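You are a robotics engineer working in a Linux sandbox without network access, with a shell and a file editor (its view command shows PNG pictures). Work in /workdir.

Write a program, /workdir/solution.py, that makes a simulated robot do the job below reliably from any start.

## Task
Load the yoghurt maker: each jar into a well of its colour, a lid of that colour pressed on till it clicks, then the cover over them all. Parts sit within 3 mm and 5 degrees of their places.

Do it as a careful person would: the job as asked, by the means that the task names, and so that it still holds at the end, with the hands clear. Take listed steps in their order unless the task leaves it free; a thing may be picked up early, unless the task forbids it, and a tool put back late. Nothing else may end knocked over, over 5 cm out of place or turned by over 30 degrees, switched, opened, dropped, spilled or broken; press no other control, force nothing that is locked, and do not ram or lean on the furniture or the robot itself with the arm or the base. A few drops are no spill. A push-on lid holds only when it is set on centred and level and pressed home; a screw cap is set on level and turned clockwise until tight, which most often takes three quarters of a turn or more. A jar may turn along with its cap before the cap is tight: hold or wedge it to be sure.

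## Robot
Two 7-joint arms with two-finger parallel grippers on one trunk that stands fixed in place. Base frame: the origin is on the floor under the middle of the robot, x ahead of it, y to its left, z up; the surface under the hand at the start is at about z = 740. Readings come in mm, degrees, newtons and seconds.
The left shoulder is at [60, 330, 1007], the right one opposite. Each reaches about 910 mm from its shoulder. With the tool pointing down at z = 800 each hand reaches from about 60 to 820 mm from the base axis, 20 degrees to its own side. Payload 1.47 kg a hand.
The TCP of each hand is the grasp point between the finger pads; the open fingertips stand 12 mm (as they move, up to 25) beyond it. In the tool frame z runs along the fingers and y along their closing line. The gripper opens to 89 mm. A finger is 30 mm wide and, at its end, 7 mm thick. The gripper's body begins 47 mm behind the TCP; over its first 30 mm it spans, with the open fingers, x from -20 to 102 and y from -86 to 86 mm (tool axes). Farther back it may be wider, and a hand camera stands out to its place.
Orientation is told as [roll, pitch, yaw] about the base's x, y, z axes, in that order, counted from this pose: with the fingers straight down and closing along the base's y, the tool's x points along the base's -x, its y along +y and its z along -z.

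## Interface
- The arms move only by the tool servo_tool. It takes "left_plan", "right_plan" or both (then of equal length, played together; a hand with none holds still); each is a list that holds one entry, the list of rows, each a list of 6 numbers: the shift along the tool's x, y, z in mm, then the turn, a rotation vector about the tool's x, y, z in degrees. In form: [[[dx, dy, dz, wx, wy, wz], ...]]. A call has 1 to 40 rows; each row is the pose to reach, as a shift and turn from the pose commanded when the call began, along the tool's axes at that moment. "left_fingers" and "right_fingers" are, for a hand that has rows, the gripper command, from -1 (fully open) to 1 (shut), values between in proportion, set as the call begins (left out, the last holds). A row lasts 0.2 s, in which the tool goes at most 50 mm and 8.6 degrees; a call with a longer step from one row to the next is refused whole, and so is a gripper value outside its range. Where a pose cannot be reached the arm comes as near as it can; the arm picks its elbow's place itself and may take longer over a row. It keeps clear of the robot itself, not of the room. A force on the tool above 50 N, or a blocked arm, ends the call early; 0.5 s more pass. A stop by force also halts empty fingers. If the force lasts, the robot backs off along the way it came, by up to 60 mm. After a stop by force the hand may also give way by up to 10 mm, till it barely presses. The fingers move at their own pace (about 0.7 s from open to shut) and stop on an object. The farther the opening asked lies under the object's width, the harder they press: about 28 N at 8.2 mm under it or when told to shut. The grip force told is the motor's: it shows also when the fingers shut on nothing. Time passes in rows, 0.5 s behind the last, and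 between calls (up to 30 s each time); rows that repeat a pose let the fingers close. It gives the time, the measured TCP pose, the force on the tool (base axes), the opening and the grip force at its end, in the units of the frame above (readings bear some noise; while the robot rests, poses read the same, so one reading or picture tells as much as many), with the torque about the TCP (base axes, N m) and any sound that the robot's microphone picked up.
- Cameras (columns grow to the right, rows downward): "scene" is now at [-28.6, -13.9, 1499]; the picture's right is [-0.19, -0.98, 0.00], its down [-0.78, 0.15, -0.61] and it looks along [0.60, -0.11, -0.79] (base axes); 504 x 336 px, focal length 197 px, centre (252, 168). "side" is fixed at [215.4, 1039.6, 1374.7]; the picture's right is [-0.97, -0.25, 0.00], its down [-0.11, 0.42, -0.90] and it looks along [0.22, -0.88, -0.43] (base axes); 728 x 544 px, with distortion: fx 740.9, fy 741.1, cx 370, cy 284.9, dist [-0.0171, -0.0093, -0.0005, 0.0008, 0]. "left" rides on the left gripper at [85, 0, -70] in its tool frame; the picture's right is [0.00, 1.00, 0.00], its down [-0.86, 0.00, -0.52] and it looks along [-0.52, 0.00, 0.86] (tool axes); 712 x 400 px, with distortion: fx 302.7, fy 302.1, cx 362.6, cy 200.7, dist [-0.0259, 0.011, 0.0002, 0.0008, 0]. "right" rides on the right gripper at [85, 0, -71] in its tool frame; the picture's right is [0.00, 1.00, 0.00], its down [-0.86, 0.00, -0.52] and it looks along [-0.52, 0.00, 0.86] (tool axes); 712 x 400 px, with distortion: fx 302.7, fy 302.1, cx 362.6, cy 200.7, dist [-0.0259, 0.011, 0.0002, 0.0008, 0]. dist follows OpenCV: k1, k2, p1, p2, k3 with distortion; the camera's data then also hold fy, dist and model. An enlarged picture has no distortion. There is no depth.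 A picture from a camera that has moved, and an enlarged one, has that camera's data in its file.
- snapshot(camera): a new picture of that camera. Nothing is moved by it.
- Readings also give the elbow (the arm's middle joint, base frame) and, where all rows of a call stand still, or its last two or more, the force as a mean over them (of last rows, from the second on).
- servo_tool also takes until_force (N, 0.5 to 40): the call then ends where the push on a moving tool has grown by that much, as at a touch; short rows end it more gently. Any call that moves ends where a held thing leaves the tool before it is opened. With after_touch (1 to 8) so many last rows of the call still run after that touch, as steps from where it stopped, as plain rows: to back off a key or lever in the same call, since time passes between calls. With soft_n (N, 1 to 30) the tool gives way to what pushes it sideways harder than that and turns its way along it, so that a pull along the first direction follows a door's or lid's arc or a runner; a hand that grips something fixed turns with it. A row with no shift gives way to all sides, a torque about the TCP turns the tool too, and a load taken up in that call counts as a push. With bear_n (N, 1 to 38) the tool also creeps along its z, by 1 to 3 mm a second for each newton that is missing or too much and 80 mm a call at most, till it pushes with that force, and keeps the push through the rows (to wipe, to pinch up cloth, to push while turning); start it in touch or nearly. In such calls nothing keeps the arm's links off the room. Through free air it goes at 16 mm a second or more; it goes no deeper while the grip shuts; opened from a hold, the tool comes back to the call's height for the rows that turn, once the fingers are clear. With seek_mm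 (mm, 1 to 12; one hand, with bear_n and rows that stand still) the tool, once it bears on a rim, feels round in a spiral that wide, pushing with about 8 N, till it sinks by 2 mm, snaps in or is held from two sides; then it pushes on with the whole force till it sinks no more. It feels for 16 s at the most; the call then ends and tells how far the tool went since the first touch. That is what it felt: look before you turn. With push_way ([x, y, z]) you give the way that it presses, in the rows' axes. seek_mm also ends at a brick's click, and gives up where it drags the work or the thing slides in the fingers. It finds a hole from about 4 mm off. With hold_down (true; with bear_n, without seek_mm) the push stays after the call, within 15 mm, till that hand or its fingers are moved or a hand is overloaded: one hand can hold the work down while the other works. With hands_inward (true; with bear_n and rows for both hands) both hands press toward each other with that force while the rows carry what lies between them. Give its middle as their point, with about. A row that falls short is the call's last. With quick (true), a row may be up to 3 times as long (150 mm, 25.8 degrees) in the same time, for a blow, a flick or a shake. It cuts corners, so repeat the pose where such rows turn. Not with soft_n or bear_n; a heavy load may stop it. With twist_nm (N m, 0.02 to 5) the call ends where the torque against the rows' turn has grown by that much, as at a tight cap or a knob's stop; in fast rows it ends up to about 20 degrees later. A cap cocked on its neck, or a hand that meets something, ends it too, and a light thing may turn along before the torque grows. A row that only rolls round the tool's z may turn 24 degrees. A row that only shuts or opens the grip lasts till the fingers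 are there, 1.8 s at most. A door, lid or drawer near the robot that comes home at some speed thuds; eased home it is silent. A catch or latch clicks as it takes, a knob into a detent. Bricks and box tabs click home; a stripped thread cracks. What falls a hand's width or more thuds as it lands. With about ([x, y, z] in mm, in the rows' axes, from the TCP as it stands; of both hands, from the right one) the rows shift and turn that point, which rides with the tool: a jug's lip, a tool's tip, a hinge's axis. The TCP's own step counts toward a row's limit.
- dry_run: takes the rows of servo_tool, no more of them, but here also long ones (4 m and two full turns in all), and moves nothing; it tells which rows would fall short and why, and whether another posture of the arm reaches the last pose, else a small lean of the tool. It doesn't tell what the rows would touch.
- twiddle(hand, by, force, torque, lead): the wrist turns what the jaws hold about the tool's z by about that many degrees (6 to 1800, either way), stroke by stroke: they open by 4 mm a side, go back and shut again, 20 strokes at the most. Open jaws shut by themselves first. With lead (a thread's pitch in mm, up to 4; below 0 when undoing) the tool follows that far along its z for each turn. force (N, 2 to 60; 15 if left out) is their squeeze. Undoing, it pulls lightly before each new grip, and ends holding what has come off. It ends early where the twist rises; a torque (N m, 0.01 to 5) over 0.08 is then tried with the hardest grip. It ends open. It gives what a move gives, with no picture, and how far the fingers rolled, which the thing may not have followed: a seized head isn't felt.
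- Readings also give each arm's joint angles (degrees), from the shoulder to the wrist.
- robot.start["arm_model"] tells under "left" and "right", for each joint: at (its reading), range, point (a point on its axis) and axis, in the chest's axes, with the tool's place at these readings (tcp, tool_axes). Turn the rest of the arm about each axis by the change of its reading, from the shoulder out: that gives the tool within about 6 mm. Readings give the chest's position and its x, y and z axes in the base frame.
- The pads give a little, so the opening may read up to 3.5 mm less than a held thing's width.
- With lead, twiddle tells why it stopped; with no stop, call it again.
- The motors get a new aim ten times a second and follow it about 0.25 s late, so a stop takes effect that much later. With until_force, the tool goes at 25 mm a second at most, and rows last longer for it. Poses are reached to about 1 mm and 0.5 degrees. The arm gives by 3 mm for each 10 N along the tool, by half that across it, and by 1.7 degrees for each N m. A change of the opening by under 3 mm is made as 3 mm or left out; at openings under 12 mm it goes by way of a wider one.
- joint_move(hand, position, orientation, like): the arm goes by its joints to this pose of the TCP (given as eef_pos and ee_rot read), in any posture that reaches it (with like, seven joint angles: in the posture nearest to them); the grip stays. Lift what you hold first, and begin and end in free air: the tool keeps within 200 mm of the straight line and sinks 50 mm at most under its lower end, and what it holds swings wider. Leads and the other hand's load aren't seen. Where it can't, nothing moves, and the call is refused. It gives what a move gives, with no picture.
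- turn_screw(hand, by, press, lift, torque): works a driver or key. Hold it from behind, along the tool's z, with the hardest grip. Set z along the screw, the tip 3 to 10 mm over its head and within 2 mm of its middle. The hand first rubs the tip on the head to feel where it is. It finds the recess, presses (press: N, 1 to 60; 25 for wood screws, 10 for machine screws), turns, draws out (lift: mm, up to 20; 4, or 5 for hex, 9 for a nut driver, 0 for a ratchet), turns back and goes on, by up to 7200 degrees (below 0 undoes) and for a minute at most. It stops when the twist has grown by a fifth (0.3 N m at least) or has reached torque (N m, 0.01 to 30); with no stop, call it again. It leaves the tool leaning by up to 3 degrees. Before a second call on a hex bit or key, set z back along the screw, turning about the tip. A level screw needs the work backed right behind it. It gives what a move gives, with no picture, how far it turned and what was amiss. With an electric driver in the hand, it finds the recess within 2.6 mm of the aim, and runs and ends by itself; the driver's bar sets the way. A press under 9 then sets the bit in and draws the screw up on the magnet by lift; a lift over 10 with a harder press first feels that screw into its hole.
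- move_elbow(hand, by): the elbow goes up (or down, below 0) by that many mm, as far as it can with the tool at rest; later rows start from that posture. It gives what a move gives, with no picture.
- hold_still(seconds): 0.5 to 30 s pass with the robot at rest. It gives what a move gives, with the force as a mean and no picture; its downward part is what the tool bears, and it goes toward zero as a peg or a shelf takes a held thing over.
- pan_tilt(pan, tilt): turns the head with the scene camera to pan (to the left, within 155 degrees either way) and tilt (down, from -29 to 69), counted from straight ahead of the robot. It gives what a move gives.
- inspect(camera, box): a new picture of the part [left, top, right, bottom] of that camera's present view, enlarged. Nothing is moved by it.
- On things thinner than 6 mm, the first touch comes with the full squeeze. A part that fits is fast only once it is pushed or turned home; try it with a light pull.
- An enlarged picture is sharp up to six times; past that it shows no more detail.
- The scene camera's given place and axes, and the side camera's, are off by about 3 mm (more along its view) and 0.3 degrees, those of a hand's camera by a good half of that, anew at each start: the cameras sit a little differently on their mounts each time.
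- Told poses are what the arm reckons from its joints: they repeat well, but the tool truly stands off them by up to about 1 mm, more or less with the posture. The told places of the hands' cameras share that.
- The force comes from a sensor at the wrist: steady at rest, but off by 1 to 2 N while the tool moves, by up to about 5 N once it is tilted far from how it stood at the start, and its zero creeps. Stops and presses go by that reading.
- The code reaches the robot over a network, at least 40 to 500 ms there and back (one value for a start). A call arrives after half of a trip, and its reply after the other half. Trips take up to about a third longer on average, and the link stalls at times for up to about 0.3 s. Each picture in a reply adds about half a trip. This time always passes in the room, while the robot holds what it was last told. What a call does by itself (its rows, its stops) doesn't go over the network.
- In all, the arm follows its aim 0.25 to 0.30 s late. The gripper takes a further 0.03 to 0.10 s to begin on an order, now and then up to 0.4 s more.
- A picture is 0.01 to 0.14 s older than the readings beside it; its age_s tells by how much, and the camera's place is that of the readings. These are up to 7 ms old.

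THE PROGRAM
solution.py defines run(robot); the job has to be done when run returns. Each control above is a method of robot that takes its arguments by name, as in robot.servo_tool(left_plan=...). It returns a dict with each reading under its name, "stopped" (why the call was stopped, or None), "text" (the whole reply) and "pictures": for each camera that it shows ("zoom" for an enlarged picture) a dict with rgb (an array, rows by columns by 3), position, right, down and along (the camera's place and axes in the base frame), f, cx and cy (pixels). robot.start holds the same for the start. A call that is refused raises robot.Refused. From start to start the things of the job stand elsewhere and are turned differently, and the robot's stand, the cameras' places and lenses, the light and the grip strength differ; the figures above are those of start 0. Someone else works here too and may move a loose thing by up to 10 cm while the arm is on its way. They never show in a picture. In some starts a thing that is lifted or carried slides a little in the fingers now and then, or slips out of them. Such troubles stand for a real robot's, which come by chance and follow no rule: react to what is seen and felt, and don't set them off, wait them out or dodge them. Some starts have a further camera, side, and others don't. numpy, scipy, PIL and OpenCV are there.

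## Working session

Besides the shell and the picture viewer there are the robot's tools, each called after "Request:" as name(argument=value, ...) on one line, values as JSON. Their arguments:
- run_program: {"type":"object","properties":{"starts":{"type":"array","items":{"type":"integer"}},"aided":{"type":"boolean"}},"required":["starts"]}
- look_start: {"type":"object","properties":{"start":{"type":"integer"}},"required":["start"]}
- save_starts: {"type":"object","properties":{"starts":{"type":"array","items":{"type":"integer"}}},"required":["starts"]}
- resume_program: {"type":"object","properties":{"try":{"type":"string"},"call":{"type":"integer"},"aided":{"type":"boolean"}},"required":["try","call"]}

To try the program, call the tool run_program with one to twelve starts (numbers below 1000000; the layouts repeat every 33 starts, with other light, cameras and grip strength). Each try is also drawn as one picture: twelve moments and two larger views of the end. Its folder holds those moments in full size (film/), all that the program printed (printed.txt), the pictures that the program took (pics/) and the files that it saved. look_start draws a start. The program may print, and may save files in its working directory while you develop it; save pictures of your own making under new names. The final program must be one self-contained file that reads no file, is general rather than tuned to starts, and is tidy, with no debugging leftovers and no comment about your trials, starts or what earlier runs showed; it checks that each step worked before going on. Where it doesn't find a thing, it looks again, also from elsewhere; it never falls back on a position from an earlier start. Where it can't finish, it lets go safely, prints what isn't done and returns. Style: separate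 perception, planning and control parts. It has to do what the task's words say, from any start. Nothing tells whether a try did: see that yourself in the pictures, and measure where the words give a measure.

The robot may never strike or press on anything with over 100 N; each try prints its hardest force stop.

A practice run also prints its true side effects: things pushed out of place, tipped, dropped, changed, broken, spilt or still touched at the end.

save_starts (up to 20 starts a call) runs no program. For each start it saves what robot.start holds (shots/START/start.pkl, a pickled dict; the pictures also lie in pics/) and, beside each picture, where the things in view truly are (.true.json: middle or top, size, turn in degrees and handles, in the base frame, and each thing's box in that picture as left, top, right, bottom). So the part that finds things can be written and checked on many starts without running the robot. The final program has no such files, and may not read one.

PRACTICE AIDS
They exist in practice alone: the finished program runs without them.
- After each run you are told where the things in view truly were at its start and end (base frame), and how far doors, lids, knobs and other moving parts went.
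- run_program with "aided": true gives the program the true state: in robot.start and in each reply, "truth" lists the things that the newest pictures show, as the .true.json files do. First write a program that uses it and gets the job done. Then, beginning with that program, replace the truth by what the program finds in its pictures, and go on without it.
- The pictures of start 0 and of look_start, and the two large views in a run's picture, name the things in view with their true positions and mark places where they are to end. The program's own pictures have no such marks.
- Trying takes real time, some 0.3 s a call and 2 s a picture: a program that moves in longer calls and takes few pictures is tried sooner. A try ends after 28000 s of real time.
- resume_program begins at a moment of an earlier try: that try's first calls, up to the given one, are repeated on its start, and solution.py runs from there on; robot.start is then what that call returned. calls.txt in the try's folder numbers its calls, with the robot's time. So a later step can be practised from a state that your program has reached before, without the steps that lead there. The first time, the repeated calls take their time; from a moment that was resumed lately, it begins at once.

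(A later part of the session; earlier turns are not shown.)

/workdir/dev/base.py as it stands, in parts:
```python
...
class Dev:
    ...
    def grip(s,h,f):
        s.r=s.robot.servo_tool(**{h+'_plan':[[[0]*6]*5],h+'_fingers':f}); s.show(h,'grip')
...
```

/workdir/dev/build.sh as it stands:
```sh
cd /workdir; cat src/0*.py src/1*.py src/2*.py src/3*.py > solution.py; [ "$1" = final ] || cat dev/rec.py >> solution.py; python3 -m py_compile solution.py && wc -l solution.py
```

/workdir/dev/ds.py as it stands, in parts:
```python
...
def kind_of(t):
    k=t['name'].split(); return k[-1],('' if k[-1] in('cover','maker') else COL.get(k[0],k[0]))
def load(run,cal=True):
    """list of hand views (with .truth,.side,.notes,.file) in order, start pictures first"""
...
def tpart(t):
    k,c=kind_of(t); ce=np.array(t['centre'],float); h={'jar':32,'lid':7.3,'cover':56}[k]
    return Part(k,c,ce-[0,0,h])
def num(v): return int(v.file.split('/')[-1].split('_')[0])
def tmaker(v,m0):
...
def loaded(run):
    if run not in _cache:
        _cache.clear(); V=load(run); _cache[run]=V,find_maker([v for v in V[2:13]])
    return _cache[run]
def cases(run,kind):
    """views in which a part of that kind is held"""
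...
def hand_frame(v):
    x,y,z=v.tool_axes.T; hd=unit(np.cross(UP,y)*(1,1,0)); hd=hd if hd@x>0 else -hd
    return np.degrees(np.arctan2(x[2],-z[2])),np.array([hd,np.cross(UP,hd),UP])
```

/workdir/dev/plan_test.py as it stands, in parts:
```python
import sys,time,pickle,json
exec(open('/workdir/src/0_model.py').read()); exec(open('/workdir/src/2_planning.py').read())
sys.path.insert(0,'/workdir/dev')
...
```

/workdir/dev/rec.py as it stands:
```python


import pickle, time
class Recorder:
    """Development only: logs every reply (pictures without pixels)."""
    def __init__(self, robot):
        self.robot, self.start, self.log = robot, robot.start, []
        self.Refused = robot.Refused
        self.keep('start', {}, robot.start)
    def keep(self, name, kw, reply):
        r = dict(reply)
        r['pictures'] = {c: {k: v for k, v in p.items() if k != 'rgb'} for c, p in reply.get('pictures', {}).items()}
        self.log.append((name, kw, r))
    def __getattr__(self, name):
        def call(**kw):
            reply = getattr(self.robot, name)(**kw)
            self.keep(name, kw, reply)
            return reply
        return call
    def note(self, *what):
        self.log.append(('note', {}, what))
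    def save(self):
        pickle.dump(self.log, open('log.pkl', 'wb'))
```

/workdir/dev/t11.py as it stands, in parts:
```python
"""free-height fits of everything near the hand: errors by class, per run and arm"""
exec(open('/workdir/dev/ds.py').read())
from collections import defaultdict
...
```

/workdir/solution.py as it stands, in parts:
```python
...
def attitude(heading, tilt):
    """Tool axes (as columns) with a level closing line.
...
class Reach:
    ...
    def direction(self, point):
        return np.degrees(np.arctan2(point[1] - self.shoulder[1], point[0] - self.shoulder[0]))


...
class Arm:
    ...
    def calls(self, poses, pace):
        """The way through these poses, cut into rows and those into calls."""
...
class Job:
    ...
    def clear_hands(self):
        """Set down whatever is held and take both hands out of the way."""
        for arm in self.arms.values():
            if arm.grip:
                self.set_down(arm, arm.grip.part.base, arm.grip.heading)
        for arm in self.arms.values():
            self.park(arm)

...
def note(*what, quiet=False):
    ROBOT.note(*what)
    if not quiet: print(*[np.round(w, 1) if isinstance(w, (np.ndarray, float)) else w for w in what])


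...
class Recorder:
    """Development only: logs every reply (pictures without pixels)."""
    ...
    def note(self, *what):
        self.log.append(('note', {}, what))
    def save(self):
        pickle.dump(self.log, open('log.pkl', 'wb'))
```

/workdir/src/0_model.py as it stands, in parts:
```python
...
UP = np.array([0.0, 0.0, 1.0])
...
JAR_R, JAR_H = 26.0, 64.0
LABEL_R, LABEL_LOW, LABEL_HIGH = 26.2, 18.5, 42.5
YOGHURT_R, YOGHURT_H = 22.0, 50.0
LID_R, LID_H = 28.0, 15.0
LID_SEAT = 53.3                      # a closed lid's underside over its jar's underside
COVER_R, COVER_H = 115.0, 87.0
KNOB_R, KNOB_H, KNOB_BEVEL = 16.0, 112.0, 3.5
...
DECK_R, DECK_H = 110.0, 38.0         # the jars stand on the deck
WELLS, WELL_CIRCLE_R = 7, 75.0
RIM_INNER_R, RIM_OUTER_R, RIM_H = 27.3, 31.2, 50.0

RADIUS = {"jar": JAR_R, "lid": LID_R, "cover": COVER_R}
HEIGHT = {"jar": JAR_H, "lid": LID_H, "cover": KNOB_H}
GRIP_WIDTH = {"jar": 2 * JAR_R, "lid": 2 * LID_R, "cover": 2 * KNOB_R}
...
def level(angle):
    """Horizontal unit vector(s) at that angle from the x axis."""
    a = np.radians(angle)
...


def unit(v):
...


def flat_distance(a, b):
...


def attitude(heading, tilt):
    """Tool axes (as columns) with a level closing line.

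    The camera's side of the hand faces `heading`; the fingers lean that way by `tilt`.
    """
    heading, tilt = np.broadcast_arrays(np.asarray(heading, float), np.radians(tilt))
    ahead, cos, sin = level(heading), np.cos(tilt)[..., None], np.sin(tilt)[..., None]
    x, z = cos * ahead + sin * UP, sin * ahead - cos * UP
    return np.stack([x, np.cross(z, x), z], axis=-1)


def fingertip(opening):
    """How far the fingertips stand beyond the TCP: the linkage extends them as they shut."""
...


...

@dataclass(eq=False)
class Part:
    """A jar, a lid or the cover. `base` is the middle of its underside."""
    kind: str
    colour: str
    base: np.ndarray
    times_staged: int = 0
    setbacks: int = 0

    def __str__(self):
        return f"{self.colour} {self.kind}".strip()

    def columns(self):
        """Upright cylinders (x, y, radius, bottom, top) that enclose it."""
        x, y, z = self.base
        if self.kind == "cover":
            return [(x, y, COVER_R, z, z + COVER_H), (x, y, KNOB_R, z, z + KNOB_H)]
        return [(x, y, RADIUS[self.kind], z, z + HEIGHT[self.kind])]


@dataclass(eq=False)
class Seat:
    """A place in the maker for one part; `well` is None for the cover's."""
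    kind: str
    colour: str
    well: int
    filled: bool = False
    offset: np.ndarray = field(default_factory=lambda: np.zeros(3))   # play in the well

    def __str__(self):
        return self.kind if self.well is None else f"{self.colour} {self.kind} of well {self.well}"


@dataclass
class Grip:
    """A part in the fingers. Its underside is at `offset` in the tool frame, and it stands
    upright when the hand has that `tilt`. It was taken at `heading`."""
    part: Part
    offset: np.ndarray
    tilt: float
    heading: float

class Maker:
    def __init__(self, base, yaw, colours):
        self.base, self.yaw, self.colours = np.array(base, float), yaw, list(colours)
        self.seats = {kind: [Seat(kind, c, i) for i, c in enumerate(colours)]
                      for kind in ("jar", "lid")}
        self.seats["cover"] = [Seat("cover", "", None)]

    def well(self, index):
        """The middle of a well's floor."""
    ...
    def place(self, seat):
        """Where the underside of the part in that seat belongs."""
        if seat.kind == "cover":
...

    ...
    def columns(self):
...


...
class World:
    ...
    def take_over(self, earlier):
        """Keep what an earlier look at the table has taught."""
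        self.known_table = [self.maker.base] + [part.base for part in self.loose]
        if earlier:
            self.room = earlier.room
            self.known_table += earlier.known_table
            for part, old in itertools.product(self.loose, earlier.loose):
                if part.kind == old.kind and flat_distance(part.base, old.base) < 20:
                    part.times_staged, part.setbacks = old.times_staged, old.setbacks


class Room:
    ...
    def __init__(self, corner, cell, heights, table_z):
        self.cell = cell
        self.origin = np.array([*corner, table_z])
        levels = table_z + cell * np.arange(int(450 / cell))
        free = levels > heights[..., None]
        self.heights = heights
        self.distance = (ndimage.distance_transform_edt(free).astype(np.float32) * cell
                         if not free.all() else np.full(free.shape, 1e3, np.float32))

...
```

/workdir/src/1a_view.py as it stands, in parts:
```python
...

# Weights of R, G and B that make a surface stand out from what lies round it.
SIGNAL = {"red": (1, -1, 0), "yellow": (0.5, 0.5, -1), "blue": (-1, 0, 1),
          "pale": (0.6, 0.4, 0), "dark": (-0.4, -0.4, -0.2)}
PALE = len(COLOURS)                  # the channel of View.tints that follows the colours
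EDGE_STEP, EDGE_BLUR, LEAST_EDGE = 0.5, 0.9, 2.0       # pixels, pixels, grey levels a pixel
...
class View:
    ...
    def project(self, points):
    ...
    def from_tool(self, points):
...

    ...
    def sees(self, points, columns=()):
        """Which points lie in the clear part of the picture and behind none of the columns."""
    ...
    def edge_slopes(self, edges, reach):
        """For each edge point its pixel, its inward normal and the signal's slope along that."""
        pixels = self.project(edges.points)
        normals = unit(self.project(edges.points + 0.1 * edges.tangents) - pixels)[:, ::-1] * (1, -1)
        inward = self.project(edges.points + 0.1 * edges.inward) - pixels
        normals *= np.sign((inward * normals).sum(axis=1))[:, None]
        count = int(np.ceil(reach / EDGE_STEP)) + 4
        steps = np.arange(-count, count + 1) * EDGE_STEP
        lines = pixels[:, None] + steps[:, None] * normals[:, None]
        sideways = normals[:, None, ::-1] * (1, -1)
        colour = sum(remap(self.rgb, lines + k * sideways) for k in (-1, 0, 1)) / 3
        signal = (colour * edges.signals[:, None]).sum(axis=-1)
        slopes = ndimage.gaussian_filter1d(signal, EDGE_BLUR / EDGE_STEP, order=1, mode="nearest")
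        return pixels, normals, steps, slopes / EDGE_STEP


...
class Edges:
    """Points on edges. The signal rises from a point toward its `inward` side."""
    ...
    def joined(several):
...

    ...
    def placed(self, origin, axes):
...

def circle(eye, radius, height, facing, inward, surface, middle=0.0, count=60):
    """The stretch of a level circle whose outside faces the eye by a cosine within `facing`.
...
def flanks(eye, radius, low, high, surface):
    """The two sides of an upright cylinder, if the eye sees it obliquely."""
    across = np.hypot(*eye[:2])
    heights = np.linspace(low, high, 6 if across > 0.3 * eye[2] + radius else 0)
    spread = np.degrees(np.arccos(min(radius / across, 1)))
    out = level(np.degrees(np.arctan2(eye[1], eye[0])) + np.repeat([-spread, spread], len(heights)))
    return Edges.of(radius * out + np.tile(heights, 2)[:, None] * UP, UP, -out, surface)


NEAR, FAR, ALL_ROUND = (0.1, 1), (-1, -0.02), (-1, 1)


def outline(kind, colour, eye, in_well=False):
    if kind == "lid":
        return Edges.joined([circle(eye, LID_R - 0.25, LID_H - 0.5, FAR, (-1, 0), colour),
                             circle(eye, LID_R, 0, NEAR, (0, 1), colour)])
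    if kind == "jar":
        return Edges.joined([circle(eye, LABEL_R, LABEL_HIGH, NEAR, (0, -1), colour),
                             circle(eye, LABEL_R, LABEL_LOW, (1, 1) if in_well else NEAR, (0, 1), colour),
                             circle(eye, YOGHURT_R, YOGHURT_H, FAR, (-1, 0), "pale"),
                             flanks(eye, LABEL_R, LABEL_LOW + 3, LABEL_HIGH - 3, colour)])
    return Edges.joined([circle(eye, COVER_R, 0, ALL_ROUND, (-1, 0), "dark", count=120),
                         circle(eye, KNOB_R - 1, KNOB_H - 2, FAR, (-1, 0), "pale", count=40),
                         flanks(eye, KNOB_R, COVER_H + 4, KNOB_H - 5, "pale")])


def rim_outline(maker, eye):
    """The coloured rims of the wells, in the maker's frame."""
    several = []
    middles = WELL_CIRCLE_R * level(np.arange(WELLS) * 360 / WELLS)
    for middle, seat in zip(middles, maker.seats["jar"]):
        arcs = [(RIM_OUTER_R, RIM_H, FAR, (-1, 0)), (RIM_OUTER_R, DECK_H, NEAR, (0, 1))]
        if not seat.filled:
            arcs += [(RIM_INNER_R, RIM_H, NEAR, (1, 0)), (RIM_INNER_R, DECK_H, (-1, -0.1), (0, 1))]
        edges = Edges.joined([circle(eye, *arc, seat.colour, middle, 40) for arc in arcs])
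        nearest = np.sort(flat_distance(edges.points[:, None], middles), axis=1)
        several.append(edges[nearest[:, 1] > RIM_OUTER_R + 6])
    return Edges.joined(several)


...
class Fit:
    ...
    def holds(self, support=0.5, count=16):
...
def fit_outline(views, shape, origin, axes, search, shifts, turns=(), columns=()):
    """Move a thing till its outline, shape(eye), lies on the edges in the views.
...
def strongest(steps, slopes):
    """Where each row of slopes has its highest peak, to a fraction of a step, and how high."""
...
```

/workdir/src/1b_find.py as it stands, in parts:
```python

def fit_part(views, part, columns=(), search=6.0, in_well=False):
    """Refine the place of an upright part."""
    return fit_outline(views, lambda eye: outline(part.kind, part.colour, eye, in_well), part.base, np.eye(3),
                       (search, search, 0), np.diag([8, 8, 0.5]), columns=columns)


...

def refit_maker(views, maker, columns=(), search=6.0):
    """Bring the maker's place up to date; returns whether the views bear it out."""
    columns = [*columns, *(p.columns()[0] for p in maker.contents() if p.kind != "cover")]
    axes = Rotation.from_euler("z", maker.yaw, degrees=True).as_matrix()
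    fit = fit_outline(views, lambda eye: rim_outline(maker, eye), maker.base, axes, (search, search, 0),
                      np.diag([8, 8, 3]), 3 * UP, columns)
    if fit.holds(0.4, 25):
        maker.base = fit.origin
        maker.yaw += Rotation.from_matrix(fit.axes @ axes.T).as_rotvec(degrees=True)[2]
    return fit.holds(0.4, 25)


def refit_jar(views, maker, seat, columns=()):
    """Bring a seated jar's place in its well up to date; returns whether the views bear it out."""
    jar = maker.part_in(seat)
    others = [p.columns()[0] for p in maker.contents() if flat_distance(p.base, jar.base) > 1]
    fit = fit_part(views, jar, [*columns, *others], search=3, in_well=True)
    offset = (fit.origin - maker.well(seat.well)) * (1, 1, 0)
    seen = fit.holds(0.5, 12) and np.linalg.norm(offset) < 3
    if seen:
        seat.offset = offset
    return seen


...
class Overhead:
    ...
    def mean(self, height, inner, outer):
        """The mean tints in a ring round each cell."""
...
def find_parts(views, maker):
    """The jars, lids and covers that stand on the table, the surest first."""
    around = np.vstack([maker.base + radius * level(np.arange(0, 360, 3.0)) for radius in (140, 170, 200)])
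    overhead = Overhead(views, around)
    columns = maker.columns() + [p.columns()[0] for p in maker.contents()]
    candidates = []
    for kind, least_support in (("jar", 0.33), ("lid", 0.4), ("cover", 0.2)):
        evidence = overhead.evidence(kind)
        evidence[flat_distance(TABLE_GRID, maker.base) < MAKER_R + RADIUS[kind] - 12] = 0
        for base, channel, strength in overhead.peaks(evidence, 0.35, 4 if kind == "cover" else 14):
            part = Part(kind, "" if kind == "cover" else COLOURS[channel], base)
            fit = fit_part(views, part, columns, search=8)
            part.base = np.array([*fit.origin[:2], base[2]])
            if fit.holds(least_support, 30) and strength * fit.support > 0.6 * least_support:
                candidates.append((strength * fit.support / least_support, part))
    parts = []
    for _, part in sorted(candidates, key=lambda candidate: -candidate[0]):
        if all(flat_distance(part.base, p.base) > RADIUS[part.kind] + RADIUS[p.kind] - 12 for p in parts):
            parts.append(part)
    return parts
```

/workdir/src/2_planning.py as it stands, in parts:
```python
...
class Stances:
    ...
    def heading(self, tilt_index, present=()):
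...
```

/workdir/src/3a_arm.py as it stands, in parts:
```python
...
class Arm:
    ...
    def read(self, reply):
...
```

```bash
cd /workdir; python3 - <<'E'
p='src/1a_view.py'; s=open(p).read()
s=s.replace('''# Weights of R, G and B that make a surface stand out from what lies round it.
SIGNAL = {"red": (1, -1, 0), "yellow": (0.5, 0.5, -1), "blue": (-1, 0, 1),
          "pale": (0.6, 0.4, 0), "dark": (-0.4, -0.4, -0.2)}''','''# Weights of R, G and B that make a surface stand out from what lies round it. Where that
# depends on the light ("any"), every change of colour counts.
SIGNAL = {"red": (1, -1, 0), "yellow": (0.5, 0.5, -1), "blue": (-1, 0, 1),
          "pale": (0.6, 0.4, 0), "dark": (-0.4, -0.4, -0.2), "any": (0, 0, 0)}''')
s=s.replace('''        signal = (colour * edges.signals[:, None]).sum(axis=-1)
        slopes = ndimage.gaussian_filter1d(signal, EDGE_BLUR / EDGE_STEP, order=1, mode="nearest")
        return pixels, normals, steps, slopes / EDGE_STEP''','''        rise = ndimage.gaussian_filter1d(colour, EDGE_BLUR / EDGE_STEP, 1, order=1, mode="nearest") / EDGE_STEP
        slopes = np.where(edges.signals.any(axis=1)[:, None], (rise * edges.signals[:, None]).sum(axis=-1),
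                          np.sqrt((rise ** 2).mean(axis=-1)))
        return pixels, normals, steps, slopes''')
open(p,'w').write(s)
E
cat > dev/cal.py <<'E'
"""bundle adjustment of the outline circles"""
exec(open('/workdir/dev/ds.py').read())
from scipy.optimize import least_squares
from scipy.sparse import lil_matrix
# name: kind, r, h, facing, inward, surface
C={'labelhi':['jar',26.2,42.5,NEAR,(0,-1),None],'labello':['jar',26.2,18.5,NEAR,(0,1),None],
   'yog':['jar',22.6,51,(-1,-.2),(-1,0),'any'],'mouth':['jar',22,64,(-.3,-.02),(-1,0),'pale'],
   'lidtop':['lid',27.75,14.5,FAR,(-1,0),None],'lidlo':['lid',28,0,NEAR,(0,1),None],
   'bevlo':['lid',28,13.7,(.3,1),(0,1),'any'],'bevhi':['lid',26.7,15,(.3,1),(-1,0),'any'],
   'rimfar':['rim',31.2,12,FAR,(-1,0),None],'rimnear':['rim',31.2,0,NEAR,(0,1),None],'riminnear':['rim',27.3,12,NEAR,(1,0),None],'riminfar':['rim',27.3,0,(-1,-.1),(0,1),None]}
if os.path.exists('dev/cal.json'):
    for k,(r,h) in json.load(open('dev/cal.json')).items(): C[k][1:3]=r,h
names=list(C); obs=[]; groups={}; inst=[]
def edges(name,eye,colour):
    k,r,h,fa,inw,su=C[name]
    if name=='mouth' and np.hypot(*eye[:2])<30: fa=(-1,0.1)
    return circle(eye,r,h,fa,inw,su or colour)
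for run in sys.argv[1:]:
    V,m0=loaded(run)
    for v in V:
        if v.opening>88 or v.opening<10: continue
        P=[tpart(t) for t in v.truth if kind_of(t)[0] in('jar','lid') and t['tilt']<1]
        mk=tmaker(v,m0); things=[]
        for p in P:
            if np.linalg.norm(p.base-v.eye)>260: continue
            if p.kind=='lid' and p.base[2]<742: p.base[2]=740
            elif p.kind=='lid' and abs(p.base[2]-831.5)<1: continue
            held=abs(v.opening-GRIP_WIDTH[p.kind])<1.5 and np.linalg.norm(p.base+[0,0,25]-v.tool_position)<40
            if held and p.base[2]>742: continue
            things.append((p.kind,p.colour,p.base,[c for q in P if q is not p for c in q.columns()],p.base[2]>770))
        if mk:
            for s in mk.seats['jar']:
                if not s.filled and np.linalg.norm(mk.well(s.well)-v.eye)<260: things.append(('rim',s.colour,mk.well(s.well),[c for q in P for c in q.columns()],False))
        for kind,colour,base,cols,well in things:
            nm=[n for n in names if C[n][0]==kind and not(well and n=='labello')]
            f=fit_outline([v],lambda eye:Edges.joined([edges(n,eye,colour) for n in nm]),base,np.eye(3),(4,4,0),np.diag([10,10,2]),columns=cols)
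            if not f.holds(.5,25): continue
            g=groups.setdefault((run,v.side),len(groups)); ii=len(inst); inst.append((g,base,f.origin-base,kind,np.linalg.norm(base-v.eye)))
            for n in nm:
                E=edges(n,v.eye-f.origin,colour); out=unit(E.points*(1,1,0)); E=E.placed(f.origin,np.eye(3)); ok=v.sees(E.points,cols); E=E[ok]; out=out[ok]
                if len(out)<2: continue
                px,nrm,steps,sl=v.edge_slopes(E,2.0); off,st=strongest(steps,sl); ok=st>2.5
                J=[((v.project(E.points+0.01*m)-px)*nrm).sum(1)*100 for m in (np.array([1.,0,0]),np.array([0,1.,0]),UP,out)]
                for q in np.flatnonzero(ok): obs.append((ii,names.index(n),off[q],*[j[q] for j in J]))
O=np.array(obs); I=O[:,0].astype(int); N=O[:,1].astype(int); nI,nG,nN=len(inst),len(groups),len(names)
d0=np.array([i[2] for i in inst]); G=np.array([i[0] for i in inst])
# unknown: inst d (3), group (3), circle dr dh
import scipy.sparse as sp, scipy.sparse.linalg as sl
n=3*nI+3*nG+2*nN; m=len(O); r=np.arange(m)
A=sp.csr_matrix((np.concatenate([O[:,3],O[:,4],O[:,5],O[:,6],O[:,5]]),(np.tile(r,5),np.concatenate([3*I,3*I+1,3*I+2,3*nI+3*nG+2*N,3*nI+3*nG+2*N+1]))),shape=(m,n))
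b=O[:,2]+(O[:,3:6]*d0[I]).sum(1)
q=np.arange(3*nI); w=np.tile([1/.7,1/.7,1/.3],nI)
B=sp.csr_matrix((np.r_[w,-w],(np.r_[q,q],np.r_[q,3*nI+3*np.repeat(G,3)+q%3])),shape=(3*nI,n))
q=np.arange(3*nG+2*nN); Pm=sp.csr_matrix((np.r_[np.tile([1/2,1/2,1/.3],nG),np.full(2*nN,1/2)],(q,3*nI+q)),shape=(len(q),n))
W=np.ones(m)
for it in range(8):
    Aw=sp.diags(W/1.2**2)@A; x=sl.spsolve((A.T@Aw+B.T@B+Pm.T@Pm).tocsc(),Aw.T@b); res=b-A@x; W=1/(1+(res/.6)**2)**2
out={}
for k,nme in enumerate(names):
    dr,dh=x[3*nI+3*nG+2*k:][:2]; out[nme]=(C[nme][1]+dr,C[nme][2]+dh); e=res[N==k]
    print(f'{nme:10s} n {len(e):5d} r {out[nme][0]:.2f} h {out[nme][1]:.2f}  mad {np.median(abs(e)):.2f} inl {np.mean(abs(e)<1):.2f}')
print(x[3*nI:3*nI+3*nG].reshape(-1,3)[:,2]); json.dump(out,open('dev/cal.json','w'))
E
rm -f dev/cal.json; for i in 1 2 3; do python3 dev/cal.py runs/012* runs/013* > /tmp/cal$i.txt; done; paste /tmp/cal2.txt /tmp/cal3.txt
```

```text
labelhi    n  6236 r 26.11 h 41.92  mad 0.14 inl 0.98	labelhi    n  6236 r 26.11 h 41.92  mad 0.14 inl 0.98
labello    n  3560 r 25.98 h 18.08  mad 0.10 inl 1.00	labello    n  3560 r 25.98 h 18.08  mad 0.10 inl 1.00
yog        n  9285 r 23.27 h 49.84  mad 0.18 inl 0.89	yog        n  9294 r 23.28 h 49.84  mad 0.18 inl 0.89
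mouth      n  4199 r 21.40 h 64.12  mad 0.20 inl 0.80	mouth      n  4191 r 21.40 h 64.11  mad 0.20 inl 0.79
lidtop     n  2864 r 27.77 h 14.22  mad 0.17 inl 0.96	lidtop     n  2864 r 27.77 h 14.21  mad 0.17 inl 0.96
lidlo      n  2142 r 27.76 h 0.31  mad 0.12 inl 0.99	lidlo      n  2142 r 27.76 h 0.31  mad 0.12 inl 0.99
bevlo      n  1484 r 27.80 h 13.72  mad 0.10 inl 0.99	bevlo      n  1484 r 27.80 h 13.72  mad 0.10 inl 0.98
bevhi      n  1157 r 26.59 h 15.03  mad 0.18 inl 0.86	bevhi      n  1153 r 26.59 h 15.03  mad 0.18 inl 0.86
rimfar     n  5910 r 30.86 h 12.21  mad 0.14 inl 0.98	rimfar     n  5906 r 30.86 h 12.21  mad 0.15 inl 0.98
rimnear    n  3828 r 30.73 h 0.29  mad 0.15 inl 0.88	rimnear    n  3828 r 30.73 h 0.29  mad 0.15 inl 0.88
riminnear  n  4352 r 26.81 h 10.01  mad 0.14 inl 0.96	riminnear  n  4346 r 26.81 h 10.01  mad 0.14 inl 0.97
riminfar   n  5298 r 26.97 h 0.47  mad 0.18 inl 0.88	riminfar   n  5293 r 26.97 h 0.47  mad 0.18 inl 0.88
[-0.27 -0.46  0.26 -0.4   0.22 -0.78  1.02  0.16  0.24]	[-0.27 -0.46  0.26 -0.4   0.22 -0.78  1.02  0.16  0.24]
```

```bash
cd /workdir; python3 - <<'E'
import pickle,numpy as np
np.set_printoptions(precision=2,suppress=True,linewidth=200)
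L=pickle.load(open('runs/013_start1/log.pkl','rb'))
m=L[0][2]['arm_model']['right']
for k,v in m.items(): print(k,np.array(v).round(2).tolist())
E
grep -l dry_run runs/*/calls.txt; cp solution.py /tmp/solution_keep.py
cat > dev/exp_dry.py <<'E'

def run(robot):
    robot = Recorder(robot)
    job = Job(robot)
    job.clear_hands()
    arm = job.arms['right']
    def dry(poses):
        rows=np.vstack(list(arm.calls(poses,(100,15))))
        keep=[0]+[i for i in range(1,len(rows)) if np.linalg.norm(rows[i]-rows[i-1])>1e-6]; rows=rows[keep]
        position, axes = arm.aim
        turns = Rotation.from_matrix(axes.T @ attitude(rows[:, 3], rows[:, 4])).as_rotvec(degrees=True)
        return robot.dry_run(right_plan=[np.hstack([(rows[:, :3] - position) @ axes, turns]).tolist()])
    shown=0
    for x,y in ((420,-200),(480,-50),(560,40),(650,60),(700,-330)):
        d=arm.reach.direction((x,y))
        for tilt in (-40,-25,50,65):
            line=''
            for turn in range(-180,181,30):
                r=dry([np.array([x,y,900,d+turn,0]),np.array([x,y,900,d+turn,tilt]),np.array([x,y,785,d+turn,tilt])])
                robot.note(x,y,tilt,turn)
                ok='short' not in r['text']
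                line+='.' if ok else 'x'
                if shown<2 and (ok==(shown==0)): print({k:v for k,v in r.items()}); shown+=1
            print(x,y,tilt,line)
    robot.save()
E
sh dev/build.sh; cat dev/exp_dry.py >> solution.py
```

```text
at [61.48, -21.12, -22.24, 117.75, -7.92, 82.0, -138.28]
range [[-175.0, 175.0], [-116.0, 118.0], [-175.0, 175.0], [-3.0, 181.0], [-175.0, 175.0], [-95.0, 178.0], [-175.0, 175.0]]
point [[60.0, -330.0, 0.0], [60.0, -330.0, 0.0], [9.6, -422.8, 273.3], [48.7, -392.4, 290.8], [317.0, -167.6, 319.2], [317.0, -167.6, 319.2], [373.7, -117.0, 222.2]]
axis [[0.0, 0.0, 1.0], [-0.88, 0.48, 0.0], [-0.17, -0.32, 0.93], [-0.64, 0.75, 0.14], [0.74, 0.66, -0.14], [-0.67, 0.75, -0.0], [0.0, -0.0, -1.0]]
runs/004_start0/calls.txt
1424 solution.pyTraceback (most recent call last):
  File "<stdin>", line 5, in <module>
numpy._core._exceptions._UFuncOutputCastingError: Cannot cast ufunc 'multiply' output from dtype('float64') to dtype('bool') with casting rule 'same_kind'
```

Request:
run_program(starts=[1], aided=true)

```text
start 1: the program ran to its end; ended at 48 s after 264 calls; force stops 0; side effects: none; picture: runs/014_start1/film.png
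truly, at the start (base frame, mm): yoghurt maker middle [630.0, -90.0, 765.0], turned -90.0 degrees; blueberry yoghurt jar middle [461.0, 277.0, 772.0], turned 166.0 degrees; maple yoghurt jar middle [714.0, 90.0, 772.0], turned -75.0 degrees; strawberry yoghurt jar middle [550.0, 244.0, 772.0], turned -154.0 degrees; maple yoghurt jar middle [559.0, 73.0, 772.0], turned -2.0 degrees; blueberry yoghurt jar middle [645.0, 272.0, 772.0], turned 89.0 degrees; strawberry yoghurt jar middle [627.0, 160.0, 772.0], turned 19.0 degrees; maple yoghurt jar middle [531.0, 162.0, 772.0], turned -171.0 degrees; yoghurt maker cover middle [695.0, -384.0, 796.0], turned 33.0 degrees; blue jar lid middle [443.0, -11.0, 747.0], turned -13.0 degrees; yellow jar lid middle [470.0, -279.0, 747.0], turned 11.0 degrees; red jar lid middle [446.0, -90.0, 747.0], turned 4.0 degrees; yellow jar lid middle [414.0, 185.0, 747.0], turned 24.0 degrees; blue jar lid middle [463.0, -442.0, 747.0], turned 16.0 degrees; red jar lid middle [464.0, 74.0, 747.0], turned 178.0 degrees; yellow jar lid middle [463.0, -196.0, 747.0], turned -12.0 degrees
truly, at the end (base frame, mm): yoghurt maker middle [630.0, -90.0, 765.0], turned -90.0 degrees; blueberry yoghurt jar middle [461.0, 277.0, 772.0], turned 166.0 degrees; maple yoghurt jar middle [714.0, 90.0, 772.0], turned -75.0 degrees; strawberry yoghurt jar middle [550.0, 244.0, 772.0], turned -154.0 degrees; maple yoghurt jar middle [559.0, 73.0, 772.0], turned -2.0 degrees; blueberry yoghurt jar middle [645.0, 272.0, 772.0], turned 89.0 degrees; strawberry yoghurt jar middle [627.0, 160.0, 772.0], turned 19.0 degrees; maple yoghurt jar middle [531.0, 162.0, 772.0], turned -171.0 degrees; yoghurt maker cover middle [695.0, -384.0, 796.0], turned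 33.0 degrees; blue jar lid middle [443.0, -11.0, 747.0], turned -13.0 degrees; yellow jar lid middle [470.0, -279.0, 747.0], turned 11.0 degrees; red jar lid middle [446.0, -90.0, 747.0], turned 4.0 degrees; yellow jar lid middle [414.0, 185.0, 747.0], turned 24.0 degrees; blue jar lid middle [463.0, -442.0, 747.0], turned 16.0 degrees; red jar lid middle [464.0, 74.0, 747.0], turned 178.0 degrees; yellow jar lid middle [463.0, -196.0, 747.0], turned -12.0 degrees
72.0], 'size': [52.0, 52.0, 64.0], 'yaw': 166.0, 'tilt': 0, 'foot_top_z': [740.0, 804.0]}, {'name': 'maple yoghurt jar', 'centre': [714.0, 90.0, 772.0], 'size': [52.0, 52.0, 64.0], 'yaw': -75.0, 'tilt': 0, 'foot_top_z': [740.0, 804.0]}, {'name': 'strawberry yoghurt jar', 'centre': [550.0, 244.0, 772.0], 'size': [52.0, 52.0, 64.0], 'yaw': -154.0, 'tilt': 0, 'foot_top_z': [740.0, 804.0]}, {'name': 'maple yoghurt jar', 'centre': [559.0, 73.0, 772.0], 'size': [52.0, 52.0, 64.0], 'yaw': -2.0, 'tilt': 0, 'foot_top_z': [740.0, 804.0]}, {'name': 'blueberry yoghurt jar', 'centre': [645.0, 272.0, 772.0], 'size': [52.0, 52.0, 64.0], 'yaw': 89.0, 'tilt': 0, 'foot_top_z': [740.0, 804.0]}, {'name': 'strawberry yoghurt jar', 'centre': [627.0, 160.0, 772.0], 'size': [52.0, 52.0, 64.0], 'yaw': 19.0, 'tilt': 0, 'foot_top_z': [740.0, 804.0]}, {'name': 'maple yoghurt jar', 'centre': [531.0, 162.0, 772.0], 'size': [52.0, 52.0, 64.0], 'yaw': -171.0, 'tilt': 0, 'foot_top_z': [740.0, 804.0]}, {'name': 'yoghurt maker cover', 'centre': [695.0, -384.0, 796.0], 'size': [230.0, 230.0, 112.0], 'yaw': 33.0, 'tilt': 0, 'foot_top_z': [740.0, 852.0]}, {'name': 'blue jar lid', 'centre': [443.0, -11.0, 747.0], 'size': [56.0, 56.0, 15.0], 'yaw': -13.0, 'tilt': 0, 'foot_top_z': [740.0, 755.0]}, {'name': 'yellow jar lid', 'centre': [470.0, -279.0,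 747.0], 'size': [56.0, 56.0, 15.0], 'yaw': 11.0, 'tilt': 0, 'foot_top_z': [740.0, 755.0]}, {'name': 'red jar lid', 'centre': [446.0, -90.0, 747.0], 'size': [56.0, 56.0, 15.0], 'yaw': 4.0, 'tilt': 0, 'foot_top_z': [740.0, 755.0]}, {'name': 'yellow jar lid', 'centre': [414.0, 185.0, 747.0], 'size': [56.0, 56.0, 15.0], 'yaw': 24.0, 'tilt': 0, 'foot_top_z': [740.0, 755.0]}, {'name': 'blue jar lid', 'centre': [463.0, -442.0, 747.0], 'size': [56.0, 56.0, 15.0], 'yaw': 16.0, 'tilt': 0, 'foot_top_z': [740.0, 755.0]}, {'name': 'red jar lid', 'centre': [464.0, 74.0, 747.0], 'size': [56.0, 56.0, 15.0], 'yaw': 178.0, 'tilt': 0, 'foot_top_z': [740.0, 755.0]}, {'name': 'yellow jar lid', 'centre': [463.0, -196.0, 747.0], 'size': [56.0, 56.0, 15.0], 'yaw': -12.0, 'tilt': 0, 'foot_top_z': [740.0, 755.0]}], 'pictures': {}}
480 -50 50 ...........x.
480 -50 65 xx.........xx
560 40 -40 .....xxx.....
560 40 -25 .....xxx.....
560 40 50 xxx.......xxx
560 40 65 xxx.......xxx
650 60 -40 ...xxxxxxx.x.
650 60 -25 ....xxxxx..x.
650 60 50 xxxx.....xxxx
650 60 65 xxxx.....xxxx
700 -330 -40 ....xxxxx....
700 -330 -25 .....xxx.....
700 -330 50 xxx.......xxx
700 -330 65 xxx.......xxx
```

```bash
cd /workdir; grep -E "^[0-9]+ -?[0-9]+ -?[0-9]+ [.x]+$" runs/014_start1/printed.txt; python3 - <<'E'
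import pickle,re,collections
L=pickle.load(open('/workdir/runs/014_start1/log.pkl','rb'))
c=collections.OrderedDict()
for i,(n,k,r) in enumerate(L):
    if n=='dry_run':
        t=re.sub(r'\d+(\.\d+)?','N',r['text'])
        c.setdefault(t,[0,r['text'],L[i+1][2],{q:v for q,v in r.items() if q not in('truth','text')}])[0]+=1
for t,v in list(c.items())[:9]: print(v[0],v[2],v[1][:420],v[3]); print()
print(len(c))
E
```

```text
420 -200 -40 .............
420 -200 -25 .............
420 -200 50 .............
420 -200 65 .............
480 -50 -40 .............
480 -50 -25 .............
480 -50 50 ...........x.
480 -50 65 xx.........xx
560 40 -40 .....xxx.....
560 40 -25 .....xxx.....
560 40 50 xxx.......xxx
560 40 65 xxx.......xxx
650 60 -40 ...xxxxxxx.x.
650 60 -25 ....xxxxx..x.
650 60 50 xxxx.....xxxx
650 60 65 xxxx.....xxxx
700 -330 -40 ....xxxxx....
700 -330 -25 .....xxx.....
700 -330 50 xxx.......xxx
700 -330 65 xxx.......xxx
187 (420, -200, -40, -180) every row is in reach {'stopped': None, 'every row is in reach': '', 'pictures': {}}

1 (480, -50, 50, 150) right hand would fall short: row 17, 18, 19 (row 17: joint 7 at its end (1 is at the shoulder); short by 1.0 mm and 5.0 degrees; another posture of the arm reaches the last pose) {'stopped': None, 'right hand would fall short': 'row 17, 18, 19 (row 17: joint 7 at its end (1 is at the shoulder); short by 1.0 mm and 5.0 degrees; another posture of the arm reaches the last pose)', 'pictures': {}}

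1 (480, -50, 65, -180) right hand would fall short: row 14, 15, 16, 17 (row 14: joint 7 at its end (1 is at the shoulder); short by 1.0 mm and 4.0 degrees; no clear posture reaches the last pose from here; it does with the tool turned by [17.0, -25.0, 0.0] degrees about the base axes) {'stopped': None, 'right hand would fall short': 'row 14, 15, 16, 17 (row 14: joint 7 at its end (1 is at the shoulder); short by 1.0 mm and 4.0 degrees; no clear posture reaches the last pose from here; it does with the tool turned by [17.0, -25.0, 0.0] degrees about the base axes)', 'pictures': {}}

1 (480, -50, 65, -150) right hand would fall short: row 13, 14, 15 (row 13: the arm is stretched; short by 1.0 mm and 8.0 degrees; no clear posture reaches the last pose from here; it does with the tool turned by [-6.0, -11.0, 27.0] degrees about the base axes) {'stopped': None, 'right hand would fall short': 'row 13, 14, 15 (row 13: the arm is stretched; short by 1.0 mm and 8.0 degrees; no clear posture reaches the last pose from here; it does with the tool turned by [-6.0, -11.0, 27.0] degrees about the base axes)', 'pictures': {}}

1 (480, -50, 65, 150) right hand would fall short: row 17, 18, 19, 20 (row 17: joint 7 at its end (1 is at the shoulder); short by 1.0 mm and 7.0 degrees; no clear posture reaches the last pose from here; it does with the tool turned by [13.0, 1.0, -27.0] degrees about the base axes) {'stopped': None, 'right hand would fall short': 'row 17, 18, 19, 20 (row 17: joint 7 at its end (1 is at the shoulder); short by 1.0 mm and 7.0 degrees; no clear posture reaches the last pose from here; it does with the tool turned by [13.0, 1.0, -27.0] degrees about the base axes)', 'pictures': {}}

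8 (480, -50, 65, 180) right hand would fall short: row 19, 20, 21, 22 (row 19: the arm is stretched; short by 0.0 mm and 4.0 degrees; no clear posture reaches the last pose from here; it does with the tool turned by [17.0, -25.0, 0.0] degrees about the base axes) {'stopped': None, 'right hand would fall short': 'row 19, 20, 21, 22 (row 19: the arm is stretched; short by 0.0 mm and 4.0 degrees; no clear posture reaches the last pose from here; it does with the tool turned by [17.0, -25.0, 0.0] degrees about the base axes)', 'pictures': {}}

7 (560, 40, -40, -30) right hand would fall short: row 8, 9, 10, 11 (row 8: the arm is stretched; short by 0.0 mm and 5.0 degrees; no clear posture reaches the last pose from here; it does with the tool turned by [19.0, -19.0, -14.0] degrees about the base axes) {'stopped': None, 'right hand would fall short': 'row 8, 9, 10, 11 (row 8: the arm is stretched; short by 0.0 mm and 5.0 degrees; no clear posture reaches the last pose from here; it does with the tool turned by [19.0, -19.0, -14.0] degrees about the base axes)', 'pictures': {}}

2 (560, 40, -25, -30) right hand would fall short: row 9 (row 9: the arm is stretched; short by 47.0 mm and 2.0 degrees; another posture of the arm reaches the last pose) {'stopped': None, 'right hand would fall short': 'row 9 (row 9: the arm is stretched; short by 47.0 mm and 2.0 degrees; another posture of the arm reaches the last pose)', 'pictures': {}}

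4 (560, 40, -25, 0) right hand would fall short: row 8, 9, 10 (row 8: the arm is stretched; short by 0.0 mm and 6.0 degrees; no clear posture reaches the last pose from here; it does with the tool turned by [9.0, -12.0, 0.0] degrees about the base axes) {'stopped': None, 'right hand would fall short': 'row 8, 9, 10 (row 8: the arm is stretched; short by 0.0 mm and 6.0 degrees; no clear posture reaches the last pose from here; it does with the tool turned by [9.0, -12.0, 0.0] degrees about the base axes)', 'pictures': {}}

26
```

```bash
cd /workdir; cp -r src dev/src_v1; python3 - <<'E'
def sub(s,a,b):
    assert s.count(a)==1,(s.count(a),a); return s.replace(a,b)
p='src/0_model.py'; s=open(p).read()
s=sub(s,'''LABEL_R, LABEL_LOW, LABEL_HIGH = 26.2, 18.5, 42.5
YOGHURT_R, YOGHURT_H = 22.0, 50.0
LID_R, LID_H = 28.0, 15.0
''','''MOUTH_R = 21.4
LABEL_R, LABEL_LOW, LABEL_HIGH = 26.05, 18.05, 41.95
YOGHURT_R, YOGHURT_LOW, YOGHURT_H = 23.3, 3.0, 49.85
LID_R, LID_H, LID_BEVEL = 27.8, 14.7, 1.3
''')
s=sub(s,'RIM_INNER_R, RIM_OUTER_R, RIM_H = 27.3, 31.2, 50.0','RIM_INNER_R, RIM_OUTER_R, RIM_H, RIM_BEVEL = 26.9, 30.8, 50.2, 2.1')
s=sub(s,'''def attitude(heading, tilt):''','''def wrapped(angle):
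    return (angle + 180) % 360 - 180


def bearing(vector):
    return np.degrees(np.arctan2(vector[1], vector[0]))


def leaning(heading, lean):
    """The unit vector that leans from the vertical toward that heading."""
    return np.sin(np.radians(lean)) * level(heading) + np.cos(np.radians(lean)) * UP


def attitude(heading, tilt):''')
a=s.index('@dataclass(eq=False)\nclass Part'); b=s.index('@dataclass(eq=False)\nclass Seat')
s=s[:a]+'''@dataclass(eq=False)
class Part:
    """A jar, a lid or the cover. `base` is the middle of its underside, `up` leads to its top."""
    kind: str
    colour: str
    base: np.ndarray
    up: np.ndarray = field(default_factory=UP.copy)
    times_staged: int = 0
    setbacks: int = 0

    def __str__(self):
        return f"{self.colour} {self.kind}".strip()

    @staticmethod
    def resting(kind, colour, spot, up):
        """The part as it rests over that spot of the table: upright, lying or upside down."""
        centre = spot + (RADIUS[kind] if abs(up[2]) < 0.5 else HEIGHT[kind] / 2) * UP
        return Part(kind, colour, centre - HEIGHT[kind] / 2 * up, up)

    @property
    def upright(self):
        return self.up[2] > 0.5

    @property
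    def lying(self):
        return abs(self.up[2]) < 0.5

    @property
    def centre(self):
        return self.base + HEIGHT[self.kind] / 2 * self.up

    @property
    def spot(self):
        """The middle of its footprint."""
        return self.centre - (RADIUS[self.kind] if self.lying else HEIGHT[self.kind] / 2) * UP

    @property
    def axes(self):
        return Rotation.align_vectors(self.up, UP)[0].as_matrix()

    def columns(self):
        """Upright cylinders (x, y, radius, bottom, top) that enclose it."""
        (x, y, z), radius, height = self.spot, RADIUS[self.kind], HEIGHT[self.kind]
        if self.kind == "cover":
            return [(x, y, COVER_R, z, z + COVER_H), (x, y, KNOB_R, z, z + KNOB_H)]
        if self.lying:
            return [(x, y, np.hypot(radius, height / 2), z, z + 2 * radius)]
        return [(x, y, radius, z, z + height)]


'''+s[b:]
a=s.index('@dataclass\nclass Grip'); b=s.index('class Maker')
s=s[:a]+'''@dataclass
class Grip:
    """A part in the fingers. Its base is at `offset` in the tool frame, and it stands upright
    when the hand has that `tilt`. It is taken at `heading`, toward which it then has that `lean`."""
    part: Part
    offset: np.ndarray
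    tilt: float
    heading: float
    lean: float = 0.0

    @property
    def axes(self):
        """The part's axes in the tool frame."""
        return attitude(0, self.tilt).T

    def pose(self, base, heading, lean=0.0):
        """The hand's pose [x, y, z, heading, tilt] that puts the part's base there."""
        tilt = wrapped(self.tilt - lean)
        return np.array([*(base - attitude(heading, tilt) @ self.offset), heading, tilt])


'''+s[b:]
s=sub(s,"self.known_table = [self.maker.base] + [part.base for part in self.loose]","self.known_table = [self.maker.base] + [part.spot for part in self.loose]")
s=sub(s,"flat_distance(part.base, old.base) < 20","flat_distance(part.spot, old.spot) < 20")
s=sub(s,"        self.heights = heights\n","")
open(p,'w').write(s)

p='src/1a_view.py'; s=open(p).read()
s=sub(s,"6 if across > 0.3 * eye[2] + radius else 0","6 if across > 0.3 * abs(eye[2]) + radius else 0")
s=sub(s,"np.degrees(np.arctan2(eye[1], eye[0])) + np.repeat","bearing(eye) + np.repeat")
a=s.index('def outline(kind'); b=s.index('def rim_outline')
s=s[:a]+'''def jar_outline(colour, eye, setting):
    across, over = np.hypot(*eye[:2]), eye[2] - YOGHURT_H
    edges = [circle(eye, LABEL_R, LABEL_HIGH, NEAR, (0, -1), colour),
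             flanks(eye, LABEL_R, LABEL_LOW + 3, LABEL_HIGH - 3, colour)]
    if setting != "in well":
        edges.append(circle(eye, LABEL_R, LABEL_LOW, NEAR, (0, 1), colour))
    if setting == "toppled" or over < 0.3 * across:         # the yoghurt shows from the side
        edges.append(circle(eye, YOGHURT_R + 0.5, YOGHURT_H, (0.4, 1), (0, -1), "pale"))
        edges.append(circle(eye, YOGHURT_R + 0.5, YOGHURT_LOW, (0.4, 1), (0, 1), "pale"))
    elif np.linalg.norm(eye) > CLOSE:
        edges.append(circle(eye, YOGHURT_R, YOGHURT_H, FAR, (-1, 0), "pale"))
    else:                                                   # the glass round it mirrors its top
        edges.append(circle(eye, YOGHURT_R, YOGHURT_H, (-1, -0.2), (-1, 0), "any"))
        edges.append(circle(eye, MOUTH_R, JAR_H, (-1, 0.1) if across < 32 else (-0.3, 0), (-1, 0), "pale"))
    return edges


def lid_outline(colour, eye, setting):
    edges = [circle(eye, LID_R, LID_H - 0.5, FAR, (-1, 0), colour),
             circle(eye, LID_R, 0.3, NEAR, (0, 1), colour)]
    if np.linalg.norm(eye) < CLOSE:
        edges.append(circle(eye, LID_R, LID_H - 1, (0.25, 1), (0, 1), "any"))
    return edges


def cover_outline(colour, eye, setting):
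    return [circle(eye, COVER_R, 0, ALL_ROUND, (-1, 0), "dark", count=120),
            circle(eye, KNOB_R - 1, KNOB_H - 2, FAR, (-1, 0), "pale", count=40),
            flanks(eye, KNOB_R, COVER_H + 4, KNOB_H - 5, "pale")]


def outline(part, setting=""):
    """The part's edges as a function of the eye's place."""
    edges = {"jar": jar_outline, "lid": lid_outline, "cover": cover_outline}[part.kind]
    return lambda eye: Edges.joined(edges(part.colour, eye, setting or ("" if part.upright else "toppled")))


'''+s[b:]
s=sub(s,"NEAR, FAR, ALL_ROUND = (0.1, 1), (-1, -0.02), (-1, 1)","NEAR, FAR, ALL_ROUND = (0.1, 1), (-1, -0.02), (-1, 1)\nCLOSE = 260.0                        # within this distance the finer edges show")
s=sub(s,"(RIM_OUTER_R, DECK_H, NEAR, (0, 1))]","(RIM_OUTER_R, DECK_H + 0.3, NEAR, (0, 1))]")
s=sub(s,"[(RIM_INNER_R, RIM_H, NEAR, (1, 0)), (RIM_INNER_R, DECK_H, (-1, -0.1), (0, 1))]","[(RIM_INNER_R, RIM_H - RIM_BEVEL, NEAR, (1, 0)), (RIM_INNER_R, DECK_H + 0.4, (-1, -0.1), (0, 1))]")
open(p,'w').write(s)

p='src/1b_find.py'; s=open(p).read()
a=s.index('def fit_part'); b=s.index('def refit_maker')
s=s[:a]+'''def fit_part(views, part, columns=(), search=7.5, rise=3.0, setting=""):
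    """Refine the place of a part at rest; its height may be off by `rise`."""
    return fit_outline(views, outline(part, setting), part.base, part.axes, (search, search, 0),
                       np.diag([8, 8, rise]), [20 * UP] if part.lying else [], columns)


def fit_grip(view, grip, swing=None):
    """Refine where a held part sits. It can slide between the pads, and swing about them:
    with `swing` given, that is fitted too, starting from so many degrees."""
    x, y, z = view.tool_axes.T
    turn = Rotation.from_rotvec((swing or 0) * y, degrees=True).as_matrix()
    pivot = view.from_tool(fingertip(view.opening) * UP)
    return fit_outline([view], outline(grip.part), pivot + turn @ (view.from_tool(grip.offset) - pivot),
                       turn @ view.tool_axes @ grip.axes, (4.5, 1.5, 9), (5 * x, 2 * y, 5 * z),
                       [] if swing is None else [6 * y])


def refit_grip(view, grip):
    """Bring the grip up to date; returns whether the view bears it out."""
    fit = fit_grip(view, grip)
    if not fit.holds(0.9):
        swung = max((fit_grip(view, grip, swing) for swing in (0, -8, 8)), key=lambda f: f.support)
        fit = swung if swung.support > fit.support + 0.12 else fit
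    if fit.holds(0.45):
        up = fit.axes[:, 2] @ view.tool_axes
        grip.tilt = np.degrees(np.arctan2(up[0], -up[2]))
        grip.offset = (fit.origin - view.tool_position) @ view.tool_axes
    return fit.holds(0.45)


'''+s[b:]
s=sub(s,"fit = fit_part(views, jar, [*columns, *others], search=3, in_well=True)",'fit = fit_part(views, jar, [*columns, *others], 3, 0.5, "in well")')
s=sub(s,"fit = fit_part(views, part, columns, search=8)","fit = fit_part(views, part, columns, 8, 0.5)")
open(p,'w').write(s)
E
cat > dev/t12.py <<'E'
"""quality of grip and line-up fits"""
exec(open('/workdir/dev/ds.py').read())
from collections import defaultdict
R=defaultdict(list)
for run in sys.argv[1:]:
  for kind in ('jar','lid'):
    for v,t,p,mk in cases(run,kind):
        if t['tilt']>1: continue
        tilt,F=hand_frame(v)
        g=Grip(p,(p.base-v.tool_position)@v.tool_axes+[1.5,0,-2],tilt,0); f=fit_grip(v,g); f2=fit_grip(v,g,0); ok=refit_grip(v,g)
        e=F@(v.from_tool(g.offset)-p.base); lean=np.degrees(np.arcsin(f2.axes[:,2]@F[0]))
        R[kind,'grip'].append([f.support,lean,g.tilt-tilt,e[2]])
        if f.support<.8 or abs(lean)>1.5: print(run,num(v),p,round(tilt),'sup %.2f %.2f lean %.1f'%(f.support,f2.support,lean),e)
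        if mk and flat_distance(p.base,mk.base)<80:
            hid=Part(kind,'',v.from_tool(g.offset)).columns(); true=mk.base.copy(); mk.base=mk.base+[1,1,1]
            ok=refit_maker([v],mk,hid); em=F@(mk.base-true)
            if kind=='jar': R[kind,'rel '+('high' if p.base[2]>800 else 'low')].append([*(e-em),ok])
            else:
                seat=min(mk.seats['jar'],key=lambda s:flat_distance(mk.place(s),p.base))
                jt=min((tpart(q) for q in v.truth if kind_of(q)[0]=='jar'),key=lambda q:flat_distance(q.base,p.base))
                ok=refit_jar([v],mk,seat,hid); R[kind,'rel '+('high' if p.base[2]>853 else 'low')].append([*(e-F@(mk.place(seat)-jt.base)),ok])
for k,a in R.items(): print(k,len(a),'mean',np.mean(a,0),'sd',np.std(a,0))
E
python3 dev/t12.py runs/012* runs/013*
```

```text
runs/013_start3 142 blue jar 25 sup 0.77 0.83 lean 0.8 [-2.93  0.68  8.77]
('jar', 'grip') 94 mean [ 0.93  0.19  0.07 -0.09] sd [0.04 0.3  0.71 1.13]
('jar', 'rel high') 30 mean [-0.02 -0.13 -0.55  1.  ] sd [0.39 0.46 0.44 0.  ]
('jar', 'rel low') 30 mean [-0.22 -0.07 -0.42  1.  ] sd [0.41 0.48 0.37 0.  ]
('lid', 'grip') 20 mean [ 1.   -0.09  0.   -0.23] sd [0.01 0.29 0.   0.39]
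('lid', 'rel high') 6 mean [-0.17 -0.23 -0.66  1.  ] sd [0.4  0.42 0.32 0.  ]
('lid', 'rel low') 6 mean [-0.06 -0.12 -0.33  1.  ] sd [0.27 0.35 0.43 0.  ]
```

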